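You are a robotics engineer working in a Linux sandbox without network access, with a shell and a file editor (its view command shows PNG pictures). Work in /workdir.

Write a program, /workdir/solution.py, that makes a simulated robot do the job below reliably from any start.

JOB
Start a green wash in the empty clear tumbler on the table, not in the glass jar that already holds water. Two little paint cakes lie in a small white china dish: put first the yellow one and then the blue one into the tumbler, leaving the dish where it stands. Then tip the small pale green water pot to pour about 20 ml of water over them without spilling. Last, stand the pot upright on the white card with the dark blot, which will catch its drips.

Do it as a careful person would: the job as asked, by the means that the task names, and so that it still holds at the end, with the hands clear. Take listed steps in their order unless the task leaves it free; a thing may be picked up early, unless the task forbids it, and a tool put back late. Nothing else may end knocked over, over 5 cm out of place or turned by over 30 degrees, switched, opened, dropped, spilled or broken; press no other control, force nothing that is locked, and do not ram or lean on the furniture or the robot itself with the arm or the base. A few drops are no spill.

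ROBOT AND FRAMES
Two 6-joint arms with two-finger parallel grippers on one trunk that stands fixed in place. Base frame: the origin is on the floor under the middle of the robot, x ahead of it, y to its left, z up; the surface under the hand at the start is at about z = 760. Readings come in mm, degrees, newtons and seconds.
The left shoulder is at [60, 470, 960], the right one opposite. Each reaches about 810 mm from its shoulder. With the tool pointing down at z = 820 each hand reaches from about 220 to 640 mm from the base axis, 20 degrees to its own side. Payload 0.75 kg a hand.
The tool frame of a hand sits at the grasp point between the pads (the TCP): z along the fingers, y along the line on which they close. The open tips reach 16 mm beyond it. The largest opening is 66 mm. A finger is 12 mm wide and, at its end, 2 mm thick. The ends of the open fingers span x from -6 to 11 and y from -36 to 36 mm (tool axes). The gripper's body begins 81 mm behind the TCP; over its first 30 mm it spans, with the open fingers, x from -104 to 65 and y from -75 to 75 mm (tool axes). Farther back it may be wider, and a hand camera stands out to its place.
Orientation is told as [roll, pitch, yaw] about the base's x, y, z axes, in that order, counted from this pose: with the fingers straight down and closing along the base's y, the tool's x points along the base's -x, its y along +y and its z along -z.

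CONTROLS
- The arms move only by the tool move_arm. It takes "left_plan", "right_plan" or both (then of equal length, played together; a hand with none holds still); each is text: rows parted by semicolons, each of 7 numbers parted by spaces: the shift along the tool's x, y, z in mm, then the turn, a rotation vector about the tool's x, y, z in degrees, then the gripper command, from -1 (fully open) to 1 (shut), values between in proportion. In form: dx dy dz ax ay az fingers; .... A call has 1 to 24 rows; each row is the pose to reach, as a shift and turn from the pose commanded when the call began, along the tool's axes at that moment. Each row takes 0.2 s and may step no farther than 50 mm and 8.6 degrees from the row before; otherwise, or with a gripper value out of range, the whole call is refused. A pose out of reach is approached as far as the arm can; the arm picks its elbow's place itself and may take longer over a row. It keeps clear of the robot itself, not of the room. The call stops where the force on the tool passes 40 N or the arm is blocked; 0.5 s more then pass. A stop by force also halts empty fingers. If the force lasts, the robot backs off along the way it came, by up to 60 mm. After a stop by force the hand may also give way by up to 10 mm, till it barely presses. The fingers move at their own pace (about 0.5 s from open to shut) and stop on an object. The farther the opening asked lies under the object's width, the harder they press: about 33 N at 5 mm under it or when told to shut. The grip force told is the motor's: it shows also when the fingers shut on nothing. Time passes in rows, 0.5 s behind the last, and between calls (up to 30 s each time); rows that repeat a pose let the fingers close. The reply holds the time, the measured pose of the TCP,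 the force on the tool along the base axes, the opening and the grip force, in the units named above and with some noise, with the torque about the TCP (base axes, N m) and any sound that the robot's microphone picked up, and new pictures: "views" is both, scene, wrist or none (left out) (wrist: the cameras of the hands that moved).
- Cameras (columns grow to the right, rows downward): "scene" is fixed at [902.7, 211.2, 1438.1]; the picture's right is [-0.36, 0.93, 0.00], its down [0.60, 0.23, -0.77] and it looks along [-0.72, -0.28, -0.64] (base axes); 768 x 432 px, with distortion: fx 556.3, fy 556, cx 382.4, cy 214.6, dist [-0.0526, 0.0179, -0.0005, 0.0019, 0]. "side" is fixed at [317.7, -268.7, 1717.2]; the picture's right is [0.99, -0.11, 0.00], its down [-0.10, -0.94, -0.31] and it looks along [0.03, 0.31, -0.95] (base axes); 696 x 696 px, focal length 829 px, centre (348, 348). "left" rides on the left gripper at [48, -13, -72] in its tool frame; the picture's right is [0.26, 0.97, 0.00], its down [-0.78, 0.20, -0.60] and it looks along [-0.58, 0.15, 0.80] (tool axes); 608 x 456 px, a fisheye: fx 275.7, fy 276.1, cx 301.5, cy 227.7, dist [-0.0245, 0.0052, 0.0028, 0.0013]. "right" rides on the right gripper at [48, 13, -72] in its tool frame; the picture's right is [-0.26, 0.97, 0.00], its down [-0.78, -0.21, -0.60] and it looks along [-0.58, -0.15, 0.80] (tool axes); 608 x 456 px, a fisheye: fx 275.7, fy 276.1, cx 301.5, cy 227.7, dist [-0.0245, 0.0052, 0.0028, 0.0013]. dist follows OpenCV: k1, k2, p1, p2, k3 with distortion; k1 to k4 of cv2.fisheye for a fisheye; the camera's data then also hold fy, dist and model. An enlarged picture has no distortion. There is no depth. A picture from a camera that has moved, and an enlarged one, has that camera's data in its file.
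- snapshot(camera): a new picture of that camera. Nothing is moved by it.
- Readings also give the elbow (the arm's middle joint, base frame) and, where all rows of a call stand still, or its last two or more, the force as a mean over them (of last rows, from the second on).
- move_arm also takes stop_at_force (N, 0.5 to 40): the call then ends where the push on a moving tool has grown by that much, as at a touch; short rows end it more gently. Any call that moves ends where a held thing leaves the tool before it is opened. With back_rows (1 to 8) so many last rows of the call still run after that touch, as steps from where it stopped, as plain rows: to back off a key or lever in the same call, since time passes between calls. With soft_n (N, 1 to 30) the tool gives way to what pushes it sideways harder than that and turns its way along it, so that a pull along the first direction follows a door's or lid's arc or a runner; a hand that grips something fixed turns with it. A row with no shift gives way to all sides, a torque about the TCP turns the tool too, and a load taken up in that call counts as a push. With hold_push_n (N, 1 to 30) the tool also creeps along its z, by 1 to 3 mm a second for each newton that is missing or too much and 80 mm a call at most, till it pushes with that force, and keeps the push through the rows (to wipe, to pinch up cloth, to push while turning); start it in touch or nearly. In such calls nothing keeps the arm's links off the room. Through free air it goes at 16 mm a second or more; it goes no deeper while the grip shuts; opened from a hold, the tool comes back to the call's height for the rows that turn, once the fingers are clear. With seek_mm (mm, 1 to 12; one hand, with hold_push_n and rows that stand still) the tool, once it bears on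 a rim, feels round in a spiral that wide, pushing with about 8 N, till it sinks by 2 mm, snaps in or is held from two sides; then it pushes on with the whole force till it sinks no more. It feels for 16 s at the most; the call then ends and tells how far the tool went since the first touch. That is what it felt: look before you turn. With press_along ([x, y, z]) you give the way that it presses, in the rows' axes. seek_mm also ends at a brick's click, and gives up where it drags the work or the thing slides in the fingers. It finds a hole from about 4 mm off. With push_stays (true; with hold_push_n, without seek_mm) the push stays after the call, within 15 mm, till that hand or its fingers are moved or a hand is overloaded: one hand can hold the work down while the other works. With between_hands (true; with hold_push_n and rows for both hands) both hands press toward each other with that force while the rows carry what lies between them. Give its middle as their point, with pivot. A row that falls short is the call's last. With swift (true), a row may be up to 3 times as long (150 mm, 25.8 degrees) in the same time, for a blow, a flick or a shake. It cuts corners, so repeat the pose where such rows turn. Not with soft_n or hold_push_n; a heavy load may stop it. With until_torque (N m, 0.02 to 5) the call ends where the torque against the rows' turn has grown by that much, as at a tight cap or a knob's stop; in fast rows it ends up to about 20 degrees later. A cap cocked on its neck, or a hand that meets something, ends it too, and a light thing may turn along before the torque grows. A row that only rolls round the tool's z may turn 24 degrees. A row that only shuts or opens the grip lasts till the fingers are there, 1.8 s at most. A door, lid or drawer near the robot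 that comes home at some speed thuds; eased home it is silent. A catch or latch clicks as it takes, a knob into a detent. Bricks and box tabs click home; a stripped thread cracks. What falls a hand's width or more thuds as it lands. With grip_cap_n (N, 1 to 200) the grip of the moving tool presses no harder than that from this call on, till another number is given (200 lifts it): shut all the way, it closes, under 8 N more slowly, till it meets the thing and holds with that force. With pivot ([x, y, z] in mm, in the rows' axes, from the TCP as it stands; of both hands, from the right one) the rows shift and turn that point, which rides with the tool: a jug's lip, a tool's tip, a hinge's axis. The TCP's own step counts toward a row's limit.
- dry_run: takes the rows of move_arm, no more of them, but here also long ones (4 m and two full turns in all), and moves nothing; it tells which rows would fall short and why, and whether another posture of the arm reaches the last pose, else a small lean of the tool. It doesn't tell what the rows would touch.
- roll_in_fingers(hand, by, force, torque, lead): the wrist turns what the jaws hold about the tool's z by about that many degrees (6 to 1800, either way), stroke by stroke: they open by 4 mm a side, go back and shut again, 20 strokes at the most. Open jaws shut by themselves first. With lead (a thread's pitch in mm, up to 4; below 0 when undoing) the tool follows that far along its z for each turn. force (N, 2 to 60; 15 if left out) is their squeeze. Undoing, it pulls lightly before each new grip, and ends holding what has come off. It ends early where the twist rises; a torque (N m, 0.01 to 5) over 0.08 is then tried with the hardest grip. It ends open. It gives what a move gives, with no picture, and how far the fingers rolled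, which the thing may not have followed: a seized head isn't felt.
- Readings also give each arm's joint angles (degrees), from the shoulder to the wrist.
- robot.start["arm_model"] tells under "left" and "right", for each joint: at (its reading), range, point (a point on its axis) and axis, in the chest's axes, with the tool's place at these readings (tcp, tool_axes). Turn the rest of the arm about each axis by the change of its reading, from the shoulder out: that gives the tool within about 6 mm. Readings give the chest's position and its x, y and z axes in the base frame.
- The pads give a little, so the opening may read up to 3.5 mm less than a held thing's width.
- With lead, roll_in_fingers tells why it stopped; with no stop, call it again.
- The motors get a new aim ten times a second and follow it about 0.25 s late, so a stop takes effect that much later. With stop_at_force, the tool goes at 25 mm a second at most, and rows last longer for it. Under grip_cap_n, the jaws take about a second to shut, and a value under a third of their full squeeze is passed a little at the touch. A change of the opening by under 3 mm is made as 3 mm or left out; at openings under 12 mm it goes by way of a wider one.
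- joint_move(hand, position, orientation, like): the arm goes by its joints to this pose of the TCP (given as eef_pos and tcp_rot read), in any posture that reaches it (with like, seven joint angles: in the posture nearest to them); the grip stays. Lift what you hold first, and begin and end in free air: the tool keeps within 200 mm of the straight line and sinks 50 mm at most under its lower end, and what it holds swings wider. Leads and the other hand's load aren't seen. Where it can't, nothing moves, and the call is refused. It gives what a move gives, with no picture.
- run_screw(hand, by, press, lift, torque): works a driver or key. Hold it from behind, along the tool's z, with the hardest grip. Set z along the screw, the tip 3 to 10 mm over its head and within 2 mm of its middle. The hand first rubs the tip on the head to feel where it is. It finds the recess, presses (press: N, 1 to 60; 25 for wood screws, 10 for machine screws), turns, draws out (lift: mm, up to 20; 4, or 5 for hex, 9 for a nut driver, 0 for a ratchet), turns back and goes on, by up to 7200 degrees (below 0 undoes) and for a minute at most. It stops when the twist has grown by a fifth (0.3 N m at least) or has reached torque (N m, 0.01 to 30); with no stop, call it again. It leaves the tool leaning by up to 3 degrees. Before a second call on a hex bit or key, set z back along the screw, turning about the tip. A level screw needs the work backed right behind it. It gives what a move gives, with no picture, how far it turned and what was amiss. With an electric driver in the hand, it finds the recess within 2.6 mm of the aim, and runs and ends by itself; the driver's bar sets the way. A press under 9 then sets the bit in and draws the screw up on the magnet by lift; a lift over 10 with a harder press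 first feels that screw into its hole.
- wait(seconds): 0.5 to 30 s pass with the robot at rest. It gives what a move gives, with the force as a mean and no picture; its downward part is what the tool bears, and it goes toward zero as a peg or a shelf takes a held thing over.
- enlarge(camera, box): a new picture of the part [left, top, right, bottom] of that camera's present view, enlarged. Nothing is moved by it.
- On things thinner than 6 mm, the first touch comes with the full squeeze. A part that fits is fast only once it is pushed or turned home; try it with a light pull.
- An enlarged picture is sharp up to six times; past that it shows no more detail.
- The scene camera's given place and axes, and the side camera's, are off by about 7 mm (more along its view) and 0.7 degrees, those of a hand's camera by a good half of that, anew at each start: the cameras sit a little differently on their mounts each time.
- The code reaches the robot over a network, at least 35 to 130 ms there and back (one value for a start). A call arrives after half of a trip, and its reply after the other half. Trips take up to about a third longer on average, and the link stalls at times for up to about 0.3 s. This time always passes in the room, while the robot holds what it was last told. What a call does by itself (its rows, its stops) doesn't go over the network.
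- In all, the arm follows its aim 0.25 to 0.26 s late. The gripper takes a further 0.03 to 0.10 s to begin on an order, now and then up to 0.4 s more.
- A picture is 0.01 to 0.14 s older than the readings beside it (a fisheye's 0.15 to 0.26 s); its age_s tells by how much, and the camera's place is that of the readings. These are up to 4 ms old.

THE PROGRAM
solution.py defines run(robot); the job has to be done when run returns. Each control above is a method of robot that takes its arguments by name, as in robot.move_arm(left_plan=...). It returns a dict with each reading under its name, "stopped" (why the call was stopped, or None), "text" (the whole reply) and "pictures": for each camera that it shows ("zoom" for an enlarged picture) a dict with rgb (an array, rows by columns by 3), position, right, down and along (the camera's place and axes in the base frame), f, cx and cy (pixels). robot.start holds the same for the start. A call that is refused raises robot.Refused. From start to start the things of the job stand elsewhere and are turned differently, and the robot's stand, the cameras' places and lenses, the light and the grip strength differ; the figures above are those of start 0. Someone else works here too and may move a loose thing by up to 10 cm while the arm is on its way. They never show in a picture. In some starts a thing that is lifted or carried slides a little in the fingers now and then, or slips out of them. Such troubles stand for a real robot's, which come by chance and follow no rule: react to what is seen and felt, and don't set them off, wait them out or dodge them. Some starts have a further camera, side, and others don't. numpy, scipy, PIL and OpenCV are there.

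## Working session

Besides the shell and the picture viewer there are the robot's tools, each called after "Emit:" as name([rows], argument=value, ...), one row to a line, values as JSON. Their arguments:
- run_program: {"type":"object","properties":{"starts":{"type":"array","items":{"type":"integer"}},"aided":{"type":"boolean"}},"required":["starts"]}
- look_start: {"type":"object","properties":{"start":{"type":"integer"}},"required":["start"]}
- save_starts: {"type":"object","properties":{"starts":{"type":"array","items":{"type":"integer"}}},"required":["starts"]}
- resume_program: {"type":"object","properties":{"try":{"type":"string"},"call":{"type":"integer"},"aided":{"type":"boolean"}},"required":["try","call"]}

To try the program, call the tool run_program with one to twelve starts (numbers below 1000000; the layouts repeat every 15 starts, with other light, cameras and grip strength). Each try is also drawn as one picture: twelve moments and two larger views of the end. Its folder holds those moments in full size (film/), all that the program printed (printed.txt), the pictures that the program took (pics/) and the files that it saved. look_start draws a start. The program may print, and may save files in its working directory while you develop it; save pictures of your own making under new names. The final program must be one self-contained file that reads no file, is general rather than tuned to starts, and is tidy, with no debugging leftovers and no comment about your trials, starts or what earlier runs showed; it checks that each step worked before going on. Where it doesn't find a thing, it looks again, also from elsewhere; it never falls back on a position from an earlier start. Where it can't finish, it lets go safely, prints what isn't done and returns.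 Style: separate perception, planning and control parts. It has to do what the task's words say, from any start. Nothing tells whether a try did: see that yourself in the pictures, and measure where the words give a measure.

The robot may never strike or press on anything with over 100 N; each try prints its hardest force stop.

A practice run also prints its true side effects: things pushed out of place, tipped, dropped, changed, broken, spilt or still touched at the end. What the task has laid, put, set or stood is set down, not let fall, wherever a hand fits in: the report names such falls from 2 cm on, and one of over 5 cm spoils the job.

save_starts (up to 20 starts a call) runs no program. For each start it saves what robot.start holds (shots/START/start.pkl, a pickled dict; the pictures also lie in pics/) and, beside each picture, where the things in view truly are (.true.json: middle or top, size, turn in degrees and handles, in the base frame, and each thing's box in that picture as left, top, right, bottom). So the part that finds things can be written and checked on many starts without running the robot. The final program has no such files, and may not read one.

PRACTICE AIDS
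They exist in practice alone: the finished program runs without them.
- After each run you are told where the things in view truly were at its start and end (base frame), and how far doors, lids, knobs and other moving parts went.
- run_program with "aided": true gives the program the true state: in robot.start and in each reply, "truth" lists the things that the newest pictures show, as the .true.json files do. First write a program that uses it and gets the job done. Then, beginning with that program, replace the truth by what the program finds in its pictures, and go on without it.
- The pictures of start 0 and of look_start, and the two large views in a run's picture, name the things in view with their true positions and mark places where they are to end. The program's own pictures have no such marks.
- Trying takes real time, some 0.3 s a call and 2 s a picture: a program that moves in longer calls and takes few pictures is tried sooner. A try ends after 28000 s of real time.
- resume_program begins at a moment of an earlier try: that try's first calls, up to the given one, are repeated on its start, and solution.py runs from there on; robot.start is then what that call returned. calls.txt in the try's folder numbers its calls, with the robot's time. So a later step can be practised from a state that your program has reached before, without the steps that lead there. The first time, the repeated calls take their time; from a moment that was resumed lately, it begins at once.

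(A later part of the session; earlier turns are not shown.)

```bash
cd /workdir && cat src/a_geom.py src/b_view.py
```

```text
"""Start a green wash: two paint cakes into the tumbler, 20 ml of water over them, pot onto the card.

Parts: geometry, perception (table map, things, water level), planning (arm model,
grasps, release, pour), control (soft-jointed arms) and the job itself.
Units are millimetres and degrees; poses are 4 x 4 matrices in the base frame.
"""
import collections
import copy
import itertools

import cv2
import numpy as np
from scipy.optimize import least_squares
from scipy.spatial.transform import Rotation

# ======================================================================================
# Geometry
# ======================================================================================

TABLE_Z = 760.0
UP = np.array([0.0, 0.0, 1.0])
TOOL_DOWN = np.diag([-1.0, 1.0, -1.0])


class Trouble(Exception):
    """A step of the job cannot be done."""


class Unseen(Trouble):
    """A thing is not made out where it was looked for."""

    def __init__(self, name):
        super().__init__(f"the {name} is not made out")
        self.name = name


def unit(v):
    v = np.asarray(v, float)
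    return v / (np.linalg.norm(v, axis=-1, keepdims=True) + 1e-12)


def softened(errors, scale):
    """Errors for a least-squares fit, in which those far over the scale count for little."""
    return scale * np.sign(errors) * np.sqrt(np.log1p((errors / scale) ** 2))


def turn(vector):
    """Rotation matrix of a rotation vector in degrees."""
    return cv2.Rodrigues(np.radians(np.asarray(vector, float)))[0]


def turn_of(matrix):
    """Rotation vector in degrees of a rotation matrix."""
    return np.degrees(Rotation.from_matrix(matrix).as_rotvec())


def pose(position, matrix=np.eye(3)):
    out = np.eye(4)
    out[:3, :3], out[:3, 3] = matrix, position
    return out


def inverse(t):
    return pose(-t[:3, :3].T @ t[:3, 3], t[:3, :3].T)


def apply(t, points):
    return np.asarray(points) @ t[:3, :3].T + t[:3, 3]


def nudged(t, change):
    """The pose shifted by change[:3] and turned in place by change[3:], along base axes."""
    return pose(t[:3, 3] + change[:3], turn(change[3:]) @ t[:3, :3])


def shifted(t, shift):
    return pose(t[:3, 3] + shift, t[:3, :3])


def blend(a, b, part):
    return pose(a[:3, 3] + part * (b[:3, 3] - a[:3, 3]),
                a[:3, :3] @ turn(part * turn_of(a[:3, :3].T @ b[:3, :3])))


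def pose_gap(a, b):
    """Distance and angle between two poses."""
    return np.linalg.norm(a[:3, 3] - b[:3, 3]), np.linalg.norm(turn_of(a[:3, :3].T @ b[:3, :3]))


def nearest_rotation(matrix):
    u, _, vt = np.linalg.svd(np.asarray(matrix, float))
    return u @ vt


def heading(azimuth):
    a = np.radians(azimuth)
    return np.array([np.cos(a), np.sin(a), 0.0])


def azimuth_of(v):
    return np.degrees(np.arctan2(v[1], v[0]))


def angle_between(a, b):
    return np.degrees(np.arccos(np.clip(unit(a) @ unit(b), -1, 1)))


def swing_to(a, b):
    """The least rotation that turns one direction into another."""
    return turn(unit(np.cross(a, b)) * angle_between(a, b))


def slanted(azimuth, slant, spin=0.0):
    """Tool axes: fingers down, leaning out toward the azimuth, spun about themselves."""
    return turn(UP * azimuth) @ turn([0, -slant, 0]) @ TOOL_DOWN @ turn(UP * spin)


def circle(radius, z=0.0, count=72):
    a = np.arange(count) * 2 * np.pi / count
    return np.c_[radius * np.cos(a), radius * np.sin(a), np.full(count, z)]


def on_table(xy, height=0.0):
    return np.array([xy[0], xy[1], TABLE_Z + height])


# ======================================================================================
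# Perception: cameras and the map of the table
# ======================================================================================

WOOD = np.array([175.0, 130.0, 90.0])


def blur(image, sigma):
    return cv2.GaussianBlur(np.asarray(image, np.float32), (0, 0), sigma)


def sample(image, pixels):
    """Bilinear values of an image at pixels given as an array [rows, columns, 2]."""
    return cv2.remap(image, np.asarray(pixels, np.float32), None, cv2.INTER_LINEAR,
                     borderMode=cv2.BORDER_REPLICATE)


class View:
    """A picture with its lens and the pose of its camera, as told and as corrected."""

    def __init__(self, picture):
        self.rgb = np.asarray(picture["rgb"])
        axes = nearest_rotation(np.array([picture["right"], picture["down"], picture["along"]]).T)
        self.told = pose(picture["position"], axes)
        self.pose = self.told.copy()
        self.focal = np.array([picture["f"], picture.get("fy", picture["f"])], float)
        self.model = picture.get("model")
        self.centre = np.array([picture["cx"], picture["cy"]], float) - 0.5
        self.dist = np.asarray(picture.get("dist", np.zeros(5)), float)
        self.size = np.array(self.rgb.shape[1::-1])
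        self.gain = np.ones(3)
        self.hidden = None

    @property
    def eye(self):
        return self.pose[:3, 3]

    def _spread(self, angle):
        k, a2 = self.dist, angle * angle
        return 1 + a2 * (k[0] + a2 * (k[1] + a2 * (k[2] + a2 * k[3])))

    def project_local(self, points):
        """Pixels of points given in the camera's own axes."""
        x, y, z = np.moveaxis(points, -1, 0)
        if self.model == "fisheye":
            r = np.hypot(x, y) + 1e-9
            angle = np.minimum(np.arctan2(r, z), 1.8)
            scale = angle * self._spread(angle) / r
            a, b = x * scale, y * scale
        else:
            z = np.maximum(z, 1e-3)
            a, b = x / z, y / z
            if self.model == "radial":
                k, r2 = self.dist, np.minimum(a * a + b * b, 2.0)
                g = 1 + r2 * (k[0] + r2 * (k[1] + r2 * k[4]))
                a, b = (a * g + 2 * k[2] * a * b + k[3] * (r2 + 2 * a * a),
                        b * g + k[2] * (r2 + 2 * b * b) + 2 * k[3] * a * b)
        return np.stack([a, b], -1) * self.focal + self.centre

    def project(self, points):
        return self.project_local((np.asarray(points) - self.eye) @ self.pose[:3, :3])

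    def rays(self, pixels):
        """Unit directions in the base frame of a list of pixels."""
        flat = (np.asarray(pixels, float).reshape(-1, 2) - self.centre) / self.focal
        if self.model == "fisheye":
            r = np.linalg.norm(flat, axis=1) + 1e-12
            angle = r
            for _ in range(8):
                angle = r / self._spread(angle)
            local = np.c_[flat * (np.sin(angle) / r)[:, None], np.cos(angle)]
        else:
            if self.model == "radial":
                flat = cv2.undistortPoints(flat[:, None], np.eye(3), self.dist)[:, 0]
            local = unit(np.c_[flat, np.ones(len(flat))])
        return local @ self.pose[:3, :3].T

    def on_plane(self, pixels, z):
        rays = self.rays(pixels)
        return self.eye + rays * ((z - self.eye[2]) / np.minimum(rays[:, 2], -1e-3))[:, None]

    def shows(self, pixels, margin=2):
        """Which pixels lie inside the picture and aren't covered by the camera's own hand."""
        ok = np.all((pixels >= margin) & (pixels <= self.size - 1 - margin), axis=-1)
        if self.model == "fisheye":
            ok &= np.linalg.norm(pixels - self.centre, axis=-1) < 0.48 * self.size[0]
        if self.hidden is not None:
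            at = np.clip(np.round(pixels), 0, self.size - 1).astype(int)
            ok &= ~self.hidden[at[..., 1], at[..., 0]]
        return ok

    def mm_per_pixel(self, point):
        return np.linalg.norm(np.asarray(point) - self.eye, axis=-1) / self.focal[0]

    def colours(self, sigma=0.7):
        """The picture with its colour cast and brightness evened out."""
        return blur(self.rgb, sigma) * self.gain.astype(np.float32)

    def balance(self):
        """Takes the wood of the table as the reference for colour."""
        pixels = self.project(TOP.grid(TABLE_Z)[100:500:8, 200:-200:8])
        seen = sample(self.rgb, pixels)[self.shows(pixels)].astype(float)
        wood = seen[(seen[:, 0] > 45) & (seen[:, 0] > 1.25 * seen[:, 2]) & (seen[:, 0] > 1.08 * seen[:, 1])]
        if len(wood) > 50:
            self.gain = WOOD / np.median(wood, axis=0)


class Sheet:
    """A level grid of points over the table, on which pictures are laid out flat."""

    def __init__(self, low, high, step=1.0):
        self.low, self.step = np.array(low, float), step
        self.shape = tuple(np.round((np.array(high) - self.low) / step).astype(int))
        self.xy = self.low + step * np.stack(np.indices(self.shape), -1)

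    def away(self, xy):
        return np.linalg.norm(self.xy - xy, axis=-1)

    def peak(self, values):
        return self.xy.reshape(-1, 2)[values.argmax()]

    def grid(self, z):
        return np.concatenate([self.xy, np.full(self.shape + (1,), z)], -1)

    def lay(self, view, image, z):
        """The image seen on the plane at height z, and where it is seen at all."""
        pixels = view.project(self.grid(z))
        return sample(image, pixels), view.shows(pixels)


TOP = Sheet([150, -560], [850, 700])
PATCH = 24


def grain(view):
    """The wood grain that a view shows, laid flat, and a weight for each point of it."""
    r, g, b = np.moveaxis(view.colours(2), -1, 0)
    wood = ((r > 50) & (r > 1.25 * b) & (r > 1.05 * g)).astype(np.uint8)
    wood = cv2.morphologyEx(wood, cv2.MORPH_CLOSE, np.ones((5, 5)))
    flat, seen = TOP.lay(view, np.dstack([view.rgb.mean(2), wood]).astype(np.float32), TABLE_Z)
    away = np.linalg.norm(TOP.grid(TABLE_Z) - view.eye, axis=-1)
    coarse = away ** 2 / (view.focal[0] * max(view.eye[2] - TABLE_Z, 1.0))
    seen &= (flat[..., 1] > 0.5) & (coarse < (3.5 if view.model == "fisheye" else 9.0))
    valid = cv2.erode(seen.astype(np.uint8), np.ones((5, 5))).astype(np.float32)
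    grey = np.log(flat[..., 0] + 10) * valid
    near, wide = blur(valid, 1.2) + 1e-4, blur(valid, 5) + 1e-4
    detail = (blur(grey, 1.2) / near - blur(grey, 5) / wide) * valid
    detail /= np.sqrt(blur(detail ** 2, 5) / wide + 1e-4)
    return detail, (valid / np.maximum(coarse, 0.8) ** 2).astype(np.float32)


def match_grain(first, second, search, step):
    """Pairs of table points (in the first, in the second) that show the same grain."""
    cover = [cv2.blur((g[1] > 0).astype(np.float32), (2 * PATCH, 2 * PATCH))[::step, ::step]
             for g in (first, second)]
    reach = PATCH + search
    a, b = np.pad(first[0], PATCH), np.pad(second[0], reach)
    pairs = []
    for i, j in np.argwhere((cover[0] > 0.8) & (cover[1] > 0.7)) * step:
        score = cv2.matchTemplate(b[i:i + 2 * reach + 1, j:j + 2 * reach + 1],
                                  a[i:i + 2 * PATCH + 1, j:j + 2 * PATCH + 1], cv2.TM_CCOEFF_NORMED)
        _, best, _, (v, u) = cv2.minMaxLoc(score)
        if best > 0.35 and 0 < min(u, v) and max(u, v) < 2 * search:
            pairs.append([i, j, i - search + u + peak_offset(score[u - 1:u + 2, v]),
                          j - search + v + peak_offset(score[u, v - 1:v + 2])])
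    pairs = np.array(pairs).reshape(-1, 4)
    return pairs[:, :2] + TOP.low, pairs[:, 2:] + TOP.low


def peak_offset(three):
    """Where the top of a parabola through three values lies, from the middle one."""
    before, middle, after = three
    return (after - before) / (2 * (2 * middle - before - after) + 1e-9)


def rays_to(camera, xy):
    return unit((np.c_[xy, np.full(len(xy), TABLE_Z)] - camera[:3, 3]) @ camera[:3, :3])


def table_hits(cameras, rays):
    """Where rays (in camera axes) meet the table; one camera for all rays, or one for each."""
    rays = np.einsum("...ij,...j->...i", cameras[..., :3, :3], rays)
    return cameras[..., :2, 3] + rays[:, :2] * ((TABLE_Z - cameras[..., 2, 3]) / rays[:, 2])[:, None]


class TableMap:
    """The grain of the table top. A camera that sees some of it can be located on it."""

    def __init__(self, views=()):
        self.total = np.zeros(TOP.shape, np.float32)
        self.weight = np.zeros(TOP.shape, np.float32)
        for view in views:
            self.add(view)

    def add(self, view):
        detail, weight = grain(view)
        self.total += detail * weight
        self.weight += weight

    def rescale(self, xy, factor):
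        """Stretches the map about a point of the table."""
        warp = np.c_[factor * np.eye(2), (1 - factor) * (xy - TOP.low)[::-1]]
        self.total, self.weight = (cv2.warpAffine(layer, warp, TOP.shape[::-1]) for layer in (self.total, self.weight))

    def locate(self, view, search=30, tolerance=1.0):
        """Corrects the view's pose. Returns whether the grain settled it."""
        known = (self.total / (self.weight + 1e-6), self.weight)
        guess, change = view.pose, np.zeros(6)
        slack = np.array([15, 15, 15, 5, 5, 5.0])
        for reach, step in ((search, 20), (7, 24), (4, 16)):
            here, there = match_grain(grain(view), known, reach, step)
            if len(here) >= 10 and reach == search:
                agree = cv2.findHomography(here, there, cv2.RANSAC, 2.5)[1][:, 0] > 0
                here, there = here[agree], there[agree]
            if len(here) < 10:
                view.pose = guess
                return False
            rays = rays_to(view.pose, here)
            fit = least_squares(
                lambda x: np.r_[(table_hits(nudged(guess, x), rays) - there).ravel(), x / slack],
                change, loss="cauchy", f_scale=tolerance / 2)
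            change = fit.x
            view.pose = nudged(guess, change)
        good = np.linalg.norm(fit.fun[:-6].reshape(-1, 2), axis=1) < tolerance
        spread = np.sqrt(np.diag(np.linalg.inv(fit.jac.T @ fit.jac)))
        view.info = (len(good), int(good.sum()), spread[:3].max().round(2), spread[3:].max().round(2))
        if good.sum() >= 25 and good.mean() > 0.5 and spread[3:].max() < 1.0:
            return True
        view.pose = guess
        return False


def adjust_views(views, by_hand):
    """Moves the cameras till all views agree on the grain. One hand's views share most of their error."""
    owner = [next((n for n, own in enumerate(by_hand) if view in own), None) for view in views]
    shared = 9 * len(by_hand)
    slack = np.r_[np.tile([5, 5, 5, 5, 5, 5, 3, 3, 3], len(by_hand)),
                  np.ravel([[8] * 3 + [0.7] * 3 if n is None else [1.2] * 3 + [0.5] * 3 for n in owner])]
    told_height = np.mean([view.told[2, 3] for view in views]) - TABLE_Z

    def cameras(x):
        out = []
        for view, n, own in zip(views, owner, x[shared:].reshape(-1, 6)):
            common = np.zeros(9) if n is None else x[9 * n:9 * n + 9]
            out.append(nudged(shifted(view.told @ pose(common[3:6], turn(common[6:])), common[:3]), own))
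        return np.array(out)

    x = np.zeros(len(slack))
    for search, softness in ((10, 3.0), (4, 0.5)):
        grains, links = [grain(view) for view in views], []
        for i, j in zip(*np.triu_indices(len(views), 1)):
            here, there = match_grain(grains[i], grains[j], search, 40)
            links.append(np.c_[np.tile([i, j], (len(here), 1)),
                               rays_to(views[i].pose, here), rays_to(views[j].pose, there)])
        links = np.vstack(links)
        first, second = links[:, :2].astype(int).T

        def misfit(x):
            at = cameras(x)
            gaps = (table_hits(at[first], links[:, 2:5]) - table_hits(at[second], links[:, 5:])).ravel()
            gaps *= told_height / (at[:, 2, 3].mean() - TABLE_Z)
            return np.r_[2 * softened(gaps, softness), x / slack]

        x = least_squares(misfit, x, x_scale=slack, max_nfev=20).x
        for view, camera in zip(views, cameras(x)):
            view.pose = camera


def map_table(fixed, by_hand):
    """Returns the map made of the fixed cameras' and the hands' views, and the views that fit it."""
    views = fixed + [view for own in by_hand for view in own]
    for seed in views:
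        placed, draft = [seed], TableMap([seed])
        for view in views * 2:
            if view not in placed and draft.locate(view, search=70, tolerance=3.0):
                draft.add(view)
                placed.append(view)
        if len(placed) >= 3:
            adjust_views(placed, by_hand)
            return TableMap(placed), placed
    raise Trouble("the cameras' views of the table could not be matched")
```

```bash
cd /workdir && cat src/c_edge.py src/d_things.py src/e_cake.py
```

```text
# ======================================================================================
# Perception: edges, and the hand's own fingers
# ======================================================================================

TIP_Z = 16.0
FULL_GAP = 66.0
TIP_MIDDLE = np.array([3.5, 0.0, TIP_Z])


def normals_of(curve):
    """Unit normals of a closed curve of pixels, pointing outward."""
    along = unit(np.roll(curve, -1, 0) - np.roll(curve, 1, 0))
    normals = np.c_[along[:, 1], -along[:, 0]]
    return normals * np.sign(np.sum(normals * (curve - curve.mean(0))))


def profiles(image, points, normals, reach):
    """The image along each normal, every half pixel, and the offsets of these samples."""
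    offsets = np.arange(-np.ceil(reach) - 1, np.ceil(reach) + 1.1, 0.5)
    return sample(image, points[:, None] + offsets[:, None] * normals[:, None]), offsets


def strongest(response, offsets):
    """Offset and height of the top of each row."""
    rows, top = np.arange(len(response)), 1 + response[:, 1:-1].argmax(1)
    fine = np.clip(peak_offset([response[rows, top + k] for k in (-1, 0, 1)]), -1, 1)
    return offsets[top] + 0.5 * fine, response[rows, top]


def find_steps(image, points, normals, reach):
    """Where along each normal the image rises most steeply: the pixels and the rise per pixel."""
    values, offsets = profiles(image, points, normals, reach)
    offset, rise = strongest(values[:, 2:] - values[:, :-2], offsets[1:-1])
    return points + offset[:, None] * normals, rise


def finger_corners(gap, back):
    """Corners of the cross sections of the finger on the +y side, at distances back from its end.

    Shape [distances, 4, 3] in the tool frame: -x inside, +x inside, +x outside, -x outside.
    """
    d = np.asarray(back, float)
    low, high = -1.2 - 0.39 * np.minimum(d, 66), 8.2 + 0.205 * d + np.clip(d - 50, 0, 9)
    inside, outside = gap / 2 + 0.105 * d, gap / 2 + np.minimum(1.8 + 0.46 * d, 25.0)
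    return np.stack([np.c_[x, y, TIP_Z - d] for x, y in
                     ((low, inside), (high, inside), (high, outside), (low, outside))], 1)


def fingertip_outline(gap):
    """Points along the fingertips' outline as the hand camera sees it, and the way that it runs."""
    corners = finger_corners(gap, np.linspace(0, 24, 9))
    end = corners[0, 0] + np.linspace(0.2, 0.8, 5)[:, None] * (corners[0, 1] - corners[0, 0])
    edges = corners[:0:-1, 0], end, corners[1:, 2]
    points = np.vstack(edges)
    along = np.vstack([np.gradient(edge, axis=0) for edge in edges])
    mirror = np.array([1, -1, 1])
    return np.vstack([points, points * mirror]), np.vstack([along, -along * mirror])


def calibrate_mount(views, mount):
    """The hand camera's true pose in the tool frame, from its views of the open fingers."""
    grey = blur(np.mean([view.rgb.mean(2) for view in views], axis=0), 0.6)
    points, along = fingertip_outline(FULL_GAP)

    def outline(shift):
        return views[0].project_local((points - shift - mount[:3, 3]) @ mount[:3, :3])

    along = unit(outline(-0.01 * along) - outline(0))
    normals = np.c_[along[:, 1], -along[:, 0]]
    trials = (np.indices((19, 19, 19)).reshape(3, -1).T - 9) * 1.5
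    pixels, level = outline(trials[:, None]), np.log(grey + 15)
    contrast = np.minimum(sample(level, pixels + 2 * normals) - sample(level, pixels - 2 * normals), 1.0)
    shift = trials[contrast.sum(1).argmax()]
    for reach in (5, 2):
        found, _ = find_steps(grey, outline(shift), normals, reach)
        fit = least_squares(lambda x: np.sum((outline(x) - found) * normals, 1), shift, loss="cauchy", f_scale=0.4)
        shift = fit.x
    views[0].info = np.abs(fit.fun).mean()
    if np.median(np.abs(fit.fun)) > 0.8:
        raise Trouble("the fingers were not made out in the hand camera")
    return shifted(mount, shift)


def hand_shadow(view, tool, gap):
    """Mask of the pixels that the fingers and the gripper's body cover in a hand camera's view."""
    sections = finger_corners(gap, np.arange(0, 81, 5))
    pieces = [np.vstack(pair) * side for pair in zip(sections, sections[1:]) for side in ([1, 1, 1], [1, -1, 1])]
    pieces += [np.array([[x, y + dy, z] for x, z in ((-15, -62), (-90, -62), (-15, -78)) for dy in (0, 10)])
               for y in range(-80, 80, 10)]
    return shadow(view, tool, pieces)


def shadow(view, frame, pieces):
    """Mask of the pixels covered by convex pieces, each given by points in the frame."""
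    mask = np.zeros(view.rgb.shape[:2], np.uint8)
    for piece in pieces:
        local = apply(inverse(view.pose) @ frame, piece)
        if local[:, 2].min() > 1:
            pixels = np.clip(view.project_local(local), -5000, 5000)
            cv2.fillConvexPoly(mask, cv2.convexHull(np.round(pixels).astype(np.int32)), 1)
    width = 2 * int(0.008 * view.focal[0]) + 1
    return cv2.dilate(mask, np.ones((width, width))) > 0


# ======================================================================================
# Perception: where the things stand
# ======================================================================================

DISH_RADIUS, DISH_HEIGHT = 37.0, 24.6
TUMBLER_RADIUS, TUMBLER_HEIGHT = 38.7, 91.0
CARD_SIZE, CARD_THICKNESS = np.array([127.0, 89.0]), 1.3


def ramp(values, zero, one):
    return np.clip((values - zero) / (one - zero), 0, 1)


def tints(view, sigma=0.7):
    """For each pixel: green against red, blue against green (both as logarithms) and brightness."""
    r, g, b = np.moveaxis(view.colours(sigma) + 4, -1, 0)
    return np.log(g / r), np.log(b / g), np.maximum(g, b)


def whiteness(view):
    green, blue, light = tints(view)
    return (ramp(green, -0.22, -0.14) * ramp(green, 0.07, 0.02) * ramp(blue, -0.28, -0.19)
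            * ramp(blue, 0.25, 0.15) * ramp(light, 90, 120))


def paint(view, colour):
    """How much each pixel looks like the yellow or the blue cake."""
    green, blue, light = tints(view)
    if colour == "yellow":
        return ramp(blue, -0.6, -1.0) * ramp(green, -0.32, -0.22) * ramp(light, 70, 120)
    return ramp(blue, 0.15, 0.4) * ramp(green, 0.05, 0.2) * ramp(light, 45, 85)


def annulus(inner, outer):
    size = int(outer) + 2
    away = np.hypot(*(np.indices((2 * size + 1,) * 2) - size))
    weights = ramp(away, inner - 0.5, inner + 0.5) * ramp(away, outer + 0.5, outer - 0.5)
    return (weights / weights.sum()).astype(np.float32)


def mean_over(flat, seen, kernel):
    """Mean of a laid-out image under the kernel, and the share of the kernel that is seen."""
    share = cv2.filter2D(seen.astype(np.float32), -1, kernel, borderType=cv2.BORDER_CONSTANT)
    total = cv2.filter2D((flat * seen).astype(np.float32), -1, kernel, borderType=cv2.BORDER_CONSTANT)
    return total / np.maximum(share, 0.05), share


def dish_score(view, sheet):
    """A white disc at the rim's height with no white round it, the more so with the cakes in it."""
    white, seen = sheet.lay(view, whiteness(view), TABLE_Z + DISH_HEIGHT)
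    rim, share = mean_over(white, seen, annulus(27, 35))
    cakes = [mean_over(sheet.lay(view, paint(view, colour), TABLE_Z + 15)[0], seen, annulus(0, 28))[0]
             for colour in ("yellow", "blue")]
    return (rim - mean_over(white, seen, annulus(40, 50))[0]) * (1 + 0.25 * ramp(np.array(cakes), 0, 0.04).sum(0)), share


def tumbler_score(view, sheet):
    """A thin dark ring at the rim's height."""
    grey, seen = sheet.lay(view, np.log(view.rgb.mean(2, dtype=np.float32) + 10), TABLE_Z + TUMBLER_HEIGHT)
    line = ramp(cv2.morphologyEx(blur(grey, 0.8), cv2.MORPH_BLACKHAT, np.ones((7, 7))), 0.1, 0.4)
    ring, share = mean_over(line, seen, annulus(TUMBLER_RADIUS - 1.5, TUMBLER_RADIUS + 1.5))
    beside = [mean_over(line, seen, annulus(TUMBLER_RADIUS + d - 2, TUMBLER_RADIUS + d + 2))[0] for d in (-7, 7)]
    return ring - np.maximum(*beside), share


def pot_score(view, sheet):
    """Neither wood nor paper wherever the pot's body would be but round it, and pale green glaze at the mouth."""
    green, blue, light = tints(view)
    cool = ramp(green, -0.12, -0.04) * ramp(green, 0.35, 0.25) * ramp(blue, 0.3, 0.15) * (1 - whiteness(view))
    pale = ramp(green, -0.04, 0.02) * ramp(green - blue, 0.07, 0.14) * ramp(light, 50, 80)
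    body, share = np.mean([mean_over(*sheet.lay(view, cool, TABLE_Z + height), annulus(0, radius))
                           for height, radius in ((8, 20), (27, 22), (52, 19))], axis=0)
    around = mean_over(*sheet.lay(view, cool, TABLE_Z + 27), annulus(32, 50))[0]
    glaze = mean_over(*sheet.lay(view, pale, TABLE_Z + 52), annulus(0, 24))[0]
    return (body - around) * ramp(glaze, 0.04, 0.2), share


def card_score(view, sheet):
    """A dark spot amid white."""
    white, seen = sheet.lay(view, whiteness(view), TABLE_Z + 1)
    light, _ = sheet.lay(view, tints(view)[2], TABLE_Z + 1)
    paper, share = mean_over(white, seen, annulus(30, 42))
    blot = mean_over(ramp(light, 130, 90) * (1 - white), seen, annulus(0, 22))[0]
    return ramp(paper, 0.5, 1.0) * ramp(blot, 0.0, 0.3), share


def cake_score(colour, view, sheet):
    """A small patch of a cake's colour."""
    flat, seen = sheet.lay(view, paint(view, colour), TABLE_Z + 10)
    patch, share = mean_over(flat, seen, annulus(0, 8))
    return patch - 2 * mean_over(flat, seen, annulus(19, 27))[0], share


def bare_score(view, sheet):
    """Nothing but wood."""
    green, blue, light = tints(view, 1.5)
    wood = ramp(green, -0.12, -0.2) * ramp(blue, -0.12, -0.2) * ramp(blue, -0.9, -0.7) * ramp(light, 25, 45)
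    return mean_over(*sheet.lay(view, wood, TABLE_Z), annulus(0, 28))


def score_maps(views, score, sheet):
    """Each view's score at each place of the sheet, and the share of the thing that it would see there."""
    return np.swapaxes([score(view, sheet) for view in views], 0, 1)


def best_scores(views, score, sheet):
    """At each place of the sheet, the best score among the views that see the place well."""
    values, shares = score_maps(views, score, sheet)
    return np.max(values * ramp(shares, 0.5, 0.9), axis=0)


def white_edge(view, pixels, normals, reach):
    """Where white china gives way to wood: the pixels, which of them are clear, and which could be."""
    colours = view.colours()
    found, rise = find_steps(colours[..., 0] - 1.9 * colours[..., 2], pixels, normals, reach)
    return found, rise > 8, view.shows(pixels)


def dark_line(view, pixels, normals, reach):
    """The middle of a dark line about 2 mm wide: the pixels, which of them are clear, and which could be."""
    half = max(1.0, 1.2 / view.mm_per_pixel(view.on_plane(pixels[:1], TABLE_Z + TUMBLER_HEIGHT)[0]))
    grey = blur(np.log(view.colours().mean(2) + 10), 0.7 * half)
    aside = int(round(4 * half))
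    values, offsets = profiles(grey, pixels, normals, reach + aside / 2)
    ground = np.minimum(values[:, :-2 * aside], values[:, 2 * aside:])
    offset, depth = strongest(ground - values[:, aside:-aside], offsets[aside:-aside])
    light = ground.max(1) > np.log(65)
    clear = depth > np.where(light, 0.08, 0.25)
    return pixels + offset[:, None] * normals, clear, view.shows(pixels) & (light | clear)


def fit_rim(view, edge, xy, radius, height):
    """A level circle near xy: its centre, its radius as seen, and the share of its visible part that is borne out."""
    xy = np.array(xy, float)
    for reach in (8, 3, 1.5):
        pixels = view.project(circle(radius, count=120) + on_table(xy, height))
        pixel = view.mm_per_pixel(on_table(xy, height))
        found, clear, shown = edge(view, pixels, normals_of(pixels), max(2, reach / pixel))
        points = view.on_plane(found, TABLE_Z + height)[clear & shown, :2]
        if len(points) < 15:
            return xy, radius, 0.0
        fit = least_squares(lambda c: np.linalg.norm(points - c, axis=1) - radius, xy,
                            loss="cauchy", f_scale=reach / 6)
        xy = fit.x
    return xy, radius + np.median(fit.fun), np.sum(np.abs(fit.fun) < max(0.8, pixel)) / max(shown.sum(), 45)


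def fit_card(views, near):
    """The card's middle near a point, its turn, and how clearly the views show its edges there."""
    sheet = Sheet(near - 130, near + 130, step=2.0)
    laid = [sheet.lay(view, whiteness(view), TABLE_Z + CARD_THICKNESS) for view in views]
    white = np.max([flat * seen for flat, seen in laid], axis=0)
    seen = np.any([seen for _, seen in laid], axis=0)
    close = sheet.away(near) < 35
    around = np.stack(np.indices((91, 91)), -1) * 2.0 - 90
    fits = []
    for angle in range(0, 180, 3):
        beyond = np.max(np.abs(around @ turn(UP * angle)[:2, :2]) - CARD_SIZE / 2, axis=-1)
        bands = [(np.abs(beyond - middle) < 4).astype(np.float32) for middle in (-4, 4)]
        (inner, share), (outer, _) = (mean_over(white, seen, band / band.sum()) for band in bands)
        score = (inner - outer) * ramp(share, 0.1, 0.4) * close
        fits.append((sheet.peak(score), angle, score.max()))
    return max(fits, key=lambda fit: fit[2])


# ======================================================================================
# Perception: the paint cakes
# ======================================================================================

CAKE_HALF = np.array([12.0, 8.0, 4.0])
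CAKE_CORNERS = (np.indices((2, 2, 2)).reshape(3, -1).T * 2 - 1) * CAKE_HALF
LABEL_FRAME = np.array([[sx * x, sy * y, CAKE_HALF[2]] for sx in (-1, 1) for sy in (-1, 1)
                        for x, y in ((10.25, 4.9), (9.85, 5.7), (9.05, 6.1))])
OTHER_COLOUR = {"yellow": "blue", "blue": "yellow"}


def cake_mask(view, colour):
    """Pixels of a cake's own colour, without the glow that it casts on white china."""
    r, g, b = np.moveaxis(view.colours(1.0), -1, 0)
    strength, least = (g - b, 0.55) if colour == "yellow" else (b - r, 0.3)
    likely = paint(view, colour) > 0.5
    if likely.sum() < 20:
        return likely
    hue = (g > 0.7 * r) & (b < 0.6 * g) if colour == "yellow" else b > 1.2 * g
    mask = (hue & (strength > least * np.percentile(strength[likely], 80))).astype(np.uint8)
    return cv2.morphologyEx(mask, cv2.MORPH_CLOSE, np.ones((9, 9))) > 0


def thinned(pixels, most=120):
    return np.asarray(pixels[::len(pixels) // most + 1], float)


def cake_marks(view, colour, near, radius):
    """Of the largest patch of a cake's colour near a point: its outline, which of that is a
    free edge, and the pixels of the dark frame printed on it. None if there is no such patch."""
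    pixel = view.mm_per_pixel(near)
    outlines = cv2.findContours(cake_mask(view, colour).astype(np.uint8), cv2.RETR_EXTERNAL, cv2.CHAIN_APPROX_NONE)[0]
    outlines = [o for o in outlines if np.linalg.norm(o[:, 0].mean(0) - view.project(near)) * pixel < radius]
    outline = max(outlines, key=cv2.contourArea, default=None)
    if outline is None or cv2.contourArea(outline) * pixel ** 2 < 60:
        return None
    patch = cv2.fillPoly(np.zeros(view.hidden.shape, np.uint8), [outline], 1)
    inside = cv2.distanceTransform(patch, cv2.DIST_L2, 3) * pixel > 0.8
    light = view.colours(1.0)[..., 1 if colour == "yellow" else 2]
    width = 2 * int(0.8 / pixel) + 1
    dark = inside & (light < 0.75 * cv2.morphologyEx(light, cv2.MORPH_CLOSE, np.ones((width, width))))
    covers = cake_mask(view, OTHER_COLOUR[colour]) | view.hidden
    outline = thinned(outline[:, 0])
    away = sample(cv2.distanceTransform((~covers).astype(np.uint8), cv2.DIST_L2, 3), outline[None])[0]
    return outline, (away * pixel > 1.5) & view.shows(outline), thinned(np.argwhere(dark)[:, ::-1], 200)


def beyond_hull(corners, pixels):
    """How far pixels lie outside the convex hull of some corners (below 0 inside)."""
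    hull = corners[cv2.convexHull(corners.astype(np.float32), returnPoints=False)[:, 0]]
    along = unit(np.roll(hull, -1, 0) - hull)
    normals = np.c_[along[:, 1], -along[:, 0]]
    return np.max(pixels @ normals.T - np.sum(hull * normals, 1), axis=1)


def fit_cake(views, colour, near, radius=45.0):
    """The pose of a cake near a point, from two or more close views, or None.

    Its sides may be too dark to show their colour, so the outline may run anywhere between
    that of the upper face and that of the whole cake.
    """
    seen = [(view, *marks) for view in views if (marks := cake_marks(view, colour, near, radius))]
    if len(seen) < 2:
        return None

    def misfit(change, start):
        cake = nudged(start, change)
        corners = apply(cake, CAKE_CORNERS - 0.15 * np.sign(CAKE_CORNERS))
        axis = np.abs(start[2, :3]).argmax()
        upper = CAKE_CORNERS[:, axis] * start[2, axis] > 0
        gaps = []
        for view, outline, free, frame in seen:
            pixels, pixel = view.project(corners), view.mm_per_pixel(near)
            whole, face = beyond_hull(pixels, outline), beyond_hull(pixels[upper], outline)
            gaps.append(pixel * (np.maximum(whole, 0) + free * (np.minimum(face, 0) + 0.1 * np.minimum(whole, 0))))
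            gaps.append(pixel * beyond_hull(view.project(apply(cake, LABEL_FRAME)), frame))
        return np.concatenate(gaps + [change / 30])

    flat = seen[0][0].on_plane(seen[0][1], near[2])[:, :2]
    middle, sides, angle = cv2.minAreaRect(flat.astype(np.float32))
    yaw = turn(UP * (angle + 90 * (sides[0] < sides[1])))
    lies = [[0, 0, 0], [0, 0, 90], *(sign * np.array(lie) for sign in (1, -1)
                                     for lie in ([35, 0, 0], [90, 0, 0], [0, 35, 0], [0, 80, 0]))]
    starts = [pose([*middle, near[2]], yaw @ turn(lie)) for lie in lies]
    fits = [(least_squares(misfit, np.zeros(6), args=(start,), bounds=(-40, 40), loss="cauchy", f_scale=0.5,
                           max_nfev=25), start) for start in starts]
    fit, start = min(fits, key=lambda pair: pair[0].cost)
    views[0].info = np.percentile(np.abs(fit.fun[:-6]), 70)
    return nudged(start, fit.x) if np.percentile(np.abs(fit.fun[:-6]), 70) < 0.8 else None


def paint_within(view, colour, middle, radius):
    """Square millimetres of a cake's colour that a view shows on a level disc."""
    sheet = Sheet(middle[:2] - radius, middle[:2] + radius)
    flat, seen = sheet.lay(view, paint(view, colour), middle[2])
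    return np.sum(flat * seen * (sheet.away(middle[:2]) < radius))
```

```bash
cd /workdir && cat src/f_pot.py src/g_room.py src/h_arm.py
```

```text
# ======================================================================================
# Perception: the pot and its water
# ======================================================================================

POT_OUTSIDE = np.array([[16.0, 0.0], [23.8, 8.6], [24.0, 29.6], [18.0, 45.1], [21.0, 54.2]])
POT_INSIDE = np.array([[15.0, 2.5], [21.5, 9.6], [21.5, 29.0], [15.5, 44.9], [19.25, 54.9]])
POT_NECK, POT_MOUTH = POT_INSIDE[-2:]


def radius_at(profile, z):
    return np.interp(z, profile[:, 1], profile[:, 0])


POT_POINTS = np.vstack([circle(radius_at(POT_OUTSIDE, z), z, count=24) for z in (0, 4, 8.6, 19, 29.6, 37, 45, 55)])


def seen_through(eye, points, ring, margin=0.0):
    """Which points of an upright round thing are seen within one of its rings (radius, height)."""
    crossing = eye + (points - eye) * ((ring[1] - eye[2]) / (points[:, 2] - eye[2] + 1e-9))[:, None]
    return np.hypot(crossing[:, 0], crossing[:, 1]) < ring[0] - margin


def pot_edges(view, pot):
    """Points of the pot (in its frame) that a view shows as edges, with normals toward the pot's paler side."""
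    eye = apply(inverse(pot), view.eye)
    heights = np.arange(POT_OUTSIDE[0, 1], POT_OUTSIDE[-1, 1])
    body = np.c_[radius_at(POT_OUTSIDE, heights), heights]
    points, normals = [], []
    for ring in POT_OUTSIDE[[1, 2, 4]]:
        around = circle(*ring, count=90)
        beyond = circle(ring[0] + 0.4, ring[1], count=90)
        free = ~np.any([seen_through(eye, beyond, other) for other in body], axis=0)
        points.append(around[free])
        normals.append(-normals_of(view.project(apply(pot, around)))[free])
    for ring, other in ((POT_MOUTH, POT_NECK), (POT_NECK, POT_MOUTH)):
        around = circle(*ring, count=90)
        free = seen_through(eye, around, other, 0.5) & (around[:, :2] @ unit(eye[:2]) > -0.3 * ring[0])
        points.append(around[free])
        normals.append(normals_of(view.project(apply(pot, around)))[free])
    return np.vstack(points), np.vstack(normals)


def fit_pot(view, guess, standing=False, seat=None):
    """The pot's pose near a guess, and the share of its visible edges that the view bears out.

    A held pot is seen nearly along its axis, so that its tilt shows poorly; but pads that
    hold its belly keep it near its seat, the pose in which they took it.
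    """
    colours = view.colours(1.0)
    pale = 2 * colours[..., 1] - 1.5 * colours[..., 0]
    pixel = view.mm_per_pixel(apply(guess, UP * 45))
    free = np.array([1, 1, 0, 0, 0, 0] if standing else [1, 1, 1, 1, 1, 0])
    belly = pose(UP * 22)

    def placed(x):
        return guess @ belly @ pose((x * free)[:3], turn((x * free)[3:])) @ inverse(belly)

    def unseated(x):
        local = np.eye(4) if seat is None else inverse(seat) @ placed(x)
        return np.array([0.4 * (local @ belly)[0, 3], 0.5 * np.degrees(local[1, 2])])

    x = np.zeros(6)
    for reach in (6, 4, 2, 1, 1):
        points, normals = pot_edges(view, placed(x))
        pixels = view.project(apply(placed(x), points))
        found, rise = find_steps(pale, pixels, normals, max(2, reach / pixel))
        shown = view.shows(pixels)
        use = shown & (rise > 4)
        if use.sum() < 30:
            return guess, 0.0

        def gaps(x):
            return pixel * np.sum((view.project(apply(placed(x), points)) - found) * normals, 1)[use]

        x = least_squares(lambda x: np.r_[softened(gaps(x), reach / 6), reach * unseated(x), x / 50], x).x
    return placed(x), np.sum(np.abs(gaps(x)) < max(0.35, pixel)) / shown.sum()


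def fit_slid_pot(view, seat):
    """The same for a pot that may have slid from its seat, as far as to hang by its lip."""
    lip = pose(UP * POT_MOUTH[1])
    guesses = [seat @ lip @ pose(-UP * drop, turn([0, swing, 0])) @ inverse(lip)
               for drop in (10, 20, 32) for swing in (-20, 0, 20)]
    return max((fit_pot(view, guess) for guess in guesses), key=lambda fit: fit[1])


def water_left(view, pot):
    """Millilitres in a nearly upright pot, from the water's edge on its wall, or None."""
    colours = view.colours(1.2) + 4
    greenish = np.log(colours[..., 1] / colours[..., 2])
    eye, up, pixel = apply(inverse(pot), view.eye), pot[2, :3], view.mm_per_pixel(pot[:3, 3])

    def edge(level, x=0.0, y=0.0):
        """The edge's pixels, and which of them are seen through the mouth."""
        ring = circle(radius_at(POT_INSIDE, level), level, count=120)
        ring[:, 2] -= ring[:, :2] @ up[:2] / up[2]
        ring[:, :2] += x, y
        pixels = view.project(apply(pot, ring))
        return pixels, seen_through(eye, ring, POT_MOUTH, 1) & seen_through(eye, ring, POT_NECK, 0.8) & view.shows(pixels)

    def contrast(level):
        pixels, shown = edge(level)
        aside = normals_of(pixels) * max(1.0, 0.25 / pixel)
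        inner, outer = sample(greenish, np.array([pixels - aside, pixels + aside]))[:, shown]
        return np.mean(np.clip(outer - inner, -0.2, 0.2)) if shown.sum() > 10 else 0.0

    x = np.array([max(np.arange(4, 43, 0.25), key=contrast), 0.0, 0.0])
    for reach in (3, 1.5, 0.8, 0.8):
        pixels, shown = edge(*x)
        normals = normals_of(pixels)
        found, rise = find_steps(greenish, pixels, normals, max(2, reach / pixel))
        use = shown & (rise > 0.02)
        if use.sum() < 10:
            return None
        # An arc of over a quarter turn tells its own centre, which a slight error in the pot's tilt shifts.
        centred = 0.1 if use.sum() > 36 else 5.0
        fit = least_squares(lambda x: np.r_[pixel * np.sum((edge(*x)[0] - found) * normals, 1)[use], centred * x[1:]],
                            x, loss="cauchy", f_scale=reach / 6)
        x = fit.x
    view.info = (x.round(2), int(use.sum()), int(shown.sum()), np.median(np.abs(fit.fun)).round(2))
    return water_below(x[0], tilt_of(pot)) if np.sum(np.abs(fit.fun[:-2]) < 0.25) > 0.6 * shown.sum() else None


def water_below(level, tilt=0.0):
    """Millilitres in the pot under a level surface that cuts its axis at the given height."""
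    z = np.arange(POT_INSIDE[0, 1], POT_MOUTH[1], 0.1) + 0.05
    radius = radius_at(POT_INSIDE, z)
    dry = np.arccos(np.clip((level - z) / (radius * np.tan(np.radians(tilt)) + 1e-9), -1, 1))
    return np.sum(radius ** 2 * (np.pi - dry + np.sin(dry) * np.cos(dry))) * 0.1 / 1000


def water_kept(tilt):
    """Millilitres that lie under the neck or the lip of a pot at this tilt."""
    return max(water_below(z - r * np.tan(np.radians(tilt)), tilt) for r, z in (POT_NECK, POT_MOUTH))


def tilt_that_keeps(millilitres):
    tilts = np.arange(88, 20, -1.0)
    return np.interp(millilitres, [water_kept(tilt) for tilt in tilts], tilts)


# ======================================================================================
# Perception: keeping track of the table
# ======================================================================================

WORK_AREA = Sheet([200, -380], [680, 480])
Finder = collections.namedtuple("Finder", "score least play")
FINDERS = {"dish": Finder(dish_score, 0.6, 7.0), "tumbler": Finder(tumbler_score, 0.22, 7.0),
           "pot": Finder(pot_score, 0.4, 7.0), "card": Finder(card_score, 0.5, 25.0)}
FARTHEST_SHIFT = 130.0


class Room:
    """What is known of the table: its map, the fixed cameras' true poses and the places of the things."""

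    def __init__(self, robot, by_hand):
        self.robot = robot
        fixed = {name: self.snapshot(name) for name in ("scene", "side") if name in robot.start["pictures"]}
        self.table, self.first_views = map_table(list(fixed.values()), by_hand)
        self.cameras = {name: view.pose for name, view in fixed.items() if view in self.first_views}
        self.places = {}
        self.scaled = False

    def snapshot(self, name):
        view = View(self.robot.snapshot(camera=name)["pictures"][name])
        view.balance()
        return view

    def fixed_views(self):
        views = [self.snapshot(name) for name in self.cameras]
        for view, camera in zip(views, self.cameras.values()):
            view.pose = camera
        return views

    def find(self, views, names):
        """Looks for things wherever they are. Returns the names of those that the views don't show."""
        missing = []
        for name in names:
            score, least, _ = FINDERS[name]
            values, shares = score_maps(views, score, WORK_AREA)
            weights = ramp(shares, 0.5, 0.9)
            mean = np.sum(values * weights, axis=0) / (weights.sum(0) + 0.3)
            if mean.max() > least:
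                self.places[name] = WORK_AREA.peak(mean)
            else:
                missing.append(name)
        return missing

    def sight(self, name, views):
        """Where near its known place the views show a thing (or None), and whether it has surely been moved."""
        score, least, play = FINDERS[name]
        sheet = Sheet(self.places[name] - 180, self.places[name] + 180)
        away = sheet.away(self.places[name])
        values, shares = score_maps(views, score, sheet)
        best = np.max(values * ramp(shares, 0.5, 0.9), axis=0) * (away < FARTHEST_SHIFT)
        if best.max() < least:
            return None, False
        there = np.max((values * (shares > 0.25))[:, away < play])
        return sheet.peak(best), best.max() > max(least + 0.12, there / 0.6)

    def refresh(self, views):
        """Follows things that no view shows in their old places and some view clearly shows nearby."""
        for name in self.places:
            xy, moved = self.sight(name, views)
            if moved:
                self.places[name] = xy

    def rescale(self, view, radius):
        """Sets the map's scale by the dish, which the view shows with this radius."""
        height = view.eye[2] - TABLE_Z
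        factor = height / (radius / DISH_RADIUS * (height - DISH_HEIGHT) + DISH_HEIGHT)
        if abs(factor - 1) < 0.025:
            middle = self.places["dish"]
            self.table.rescale(middle, factor)
            self.places = {name: middle + factor * (xy - middle) for name, xy in self.places.items()}
            self.cameras = {name: shifted(camera, (factor - 1) * (camera[:3, 3] - on_table(middle)))
                            for name, camera in self.cameras.items()}
        self.scaled = True


def cake_spots(views, colour, near):
    """Places within reach of a fall from near a point that may be a cake, nearest first."""
    sheet = Sheet(near - 280, near + 280)
    best = best_scores(views, lambda view, sheet: cake_score(colour, view, sheet), sheet)
    spots = []
    while best.max() > 0.3:
        spots.append(sheet.peak(best))
        best[sheet.away(spots[-1]) < 25] = 0
    return sorted(spots, key=lambda xy: np.linalg.norm(xy - near))


def bare_spots(views, near):
    """Places round a point where the views show the bare table, nearest first."""
    sheet = Sheet(near - 180, near + 180)
    bare = best_scores(views, bare_score, sheet) > 0.93
    spots = sheet.xy[::10, ::10][(bare & (sheet.xy[..., 0] > WORK_AREA.low[0] + 120))[::10, ::10]]
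    return sorted(spots, key=lambda xy: np.linalg.norm(xy - near))


# ======================================================================================
# Planning: the arm and the hand
# ======================================================================================

UPPER_ARM, ELBOW_SET, FOREARM, HAND_LENGTH = 305.85, 11.23, 300.0, 199.7
JOINT_LOW = np.array([-170.0, -95.0, 27.0, -165.0, 10.0, -170.0])
JOINT_HIGH = np.array([170.0, 66.0, 160.0, 165.0, 118.0, 170.0])


def about_y(angle):
    c, s = np.cos(np.radians(angle)), np.sin(np.radians(angle))
    return np.array([[c, 0, s], [0, 1, 0], [-s, 0, c]])


def about_z(angle):
    c, s = np.cos(np.radians(angle)), np.sin(np.radians(angle))
    return np.array([[c, -s, 0], [s, c, 0], [0, 0, 1]])


class Linkage:
    """Kinematics of one arm. Joints: waist, shoulder, elbow, forearm roll, wrist pitch, wrist roll."""

    def __init__(self, start, side):
        model = start["arm_model"][side]
        self.shoulder = np.add(start["chest position"], model["point"][1])
        mirror = np.sign(model["axis"][0][2])
        self.signs = np.array([mirror, 1, 1, mirror, 1, mirror])
        self.lean, self.roll = np.eye(3), 0.0

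    def corrected(self, read, true):
        """A copy that gives the true tool pose near the place where one read and one true pose were taken."""
        other = copy.copy(self)
        other.shoulder = self.shoulder + true[:3, 3] - read[:3, 3]
        other.roll = turn_of(read[:3, :3].T @ true[:3, :3])[2]
        other.lean = true[:3, :3] @ about_z(-other.roll) @ read[:3, :3].T
        return other

    def from_reading(self, angles):
        return np.delete(angles, 2) * self.signs

    def wrist(self, q):
        reach = (about_y(q[1] + ELBOW_SET) @ UP) * UPPER_ARM + (about_y(q[1] + q[2]) @ UP) * FOREARM
        return self.shoulder + about_z(q[0]) @ reach

    def tool(self, q):
        axes = about_z(q[0]) @ about_y(q[1] + q[2]) @ about_z(q[3]) @ about_y(q[4]) @ about_z(q[5])
        return pose(self.wrist(q) + HAND_LENGTH * axes[:, 2], self.lean @ axes @ about_z(self.roll))

    def joints(self, tool, margin=0.0):
        """The joint angles (elbow up, wrist bent forward) that give a tool pose, or None."""
        axes = self.lean.T @ tool[:3, :3] @ about_z(-self.roll)
        reach = tool[:3, 3] - HAND_LENGTH * axes[:, 2] - self.shoulder
        cosine = (reach @ reach - UPPER_ARM ** 2 - FOREARM ** 2) / (2 * UPPER_ARM * FOREARM)
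        if abs(cosine) >= 1:
            return None
        bend = np.arccos(cosine)
        upper = (np.arctan2(np.hypot(reach[0], reach[1]), reach[2])
                 - np.arctan2(FOREARM * np.sin(bend), UPPER_ARM + FOREARM * cosine))
        arm = np.array([azimuth_of(reach), np.degrees(upper) - ELBOW_SET, np.degrees(bend) + ELBOW_SET])
        m = (about_z(arm[0]) @ about_y(arm[1] + arm[2])).T @ axes
        wrist = np.degrees([np.arctan2(m[1, 2], m[0, 2]), np.arccos(np.clip(m[2, 2], -1, 1)),
                            np.arctan2(m[2, 1], -m[2, 0])])
        q = np.concatenate([arm, wrist])
        return q if np.all(q > JOINT_LOW + margin) and np.all(q < JOINT_HIGH - margin) else None

    def trace(self, tools, margin=0.0):
        """Postures along closely spaced tool poses, or None where the arm cannot follow them smoothly."""
        path = []
        for tool in tools:
            q = self.joints(tool, margin)
            if q is None or path and np.abs(q - path[-1]).max() > 35:
                return None
            path.append(q)

    def radial(self, point):
        """Azimuth of a point as seen from the shoulder."""
        return azimuth_of(np.asarray(point)[:2] - self.shoulder[:2])

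    def distance(self, point):
        return np.linalg.norm(np.asarray(point)[:2] - self.shoulder[:2])


def discomfort(path):
    """Grows as joints come near the ends of their range, the straight wrist among them."""
    margin = np.minimum(path - JOINT_LOW, JOINT_HIGH - path).reshape(-1, 6).min(0)
    return np.exp(-margin / 8).sum()


def straight(*tools, step=8.0):
    """Closely spaced poses along straight lines through the given ones."""
    out = [tools[0]]
    for a, b in zip(tools, tools[1:]):
        count = int(np.max(np.divide(pose_gap(a, b), (step, step / 2.5)))) + 1
        out += [blend(a, b, k / count) for k in range(1, count + 1)]
    return out


def tool_at(tips, axes):
    """The tool pose with these axes that has its fingertips at a point."""
    return pose(tips - axes @ TIP_MIDDLE, axes)


def box_points(low, high, step):
    """Points on the faces of a box."""
    axes = [np.linspace(a, b, int(np.ceil((b - a) / step)) + 1) for a, b in zip(low, high)]
    points = np.stack(np.meshgrid(*axes), -1).reshape(-1, 3)
    return points[np.any((points == low) | (points == high), axis=1)]


BODY = np.vstack([box_points(low, high, 12) for low, high in (
    ((-30, -75, -115), (30, 75, -81)),
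    ((-104, -30, -150), (-30, 30, -81)),
    ((30, -35, -110), (65, 35, -62)),
    ((-45, -45, -200), (45, 45, -115)))])


def finger_points(gap, back):
    """Points on the outside of both fingers, at the given distances from their ends."""
    corners = finger_corners(gap, back)
    following = np.roll(corners, 1, axis=1)
    points = np.vstack([corners + part * (following - corners) for part in (0, 0.25, 0.5, 0.75)]).reshape(-1, 3)
    return np.vstack([points, points * [1, -1, 1]])


def hand_points(gap):
    return np.vstack([finger_points(gap, np.arange(0, 97, 6)), BODY])
```

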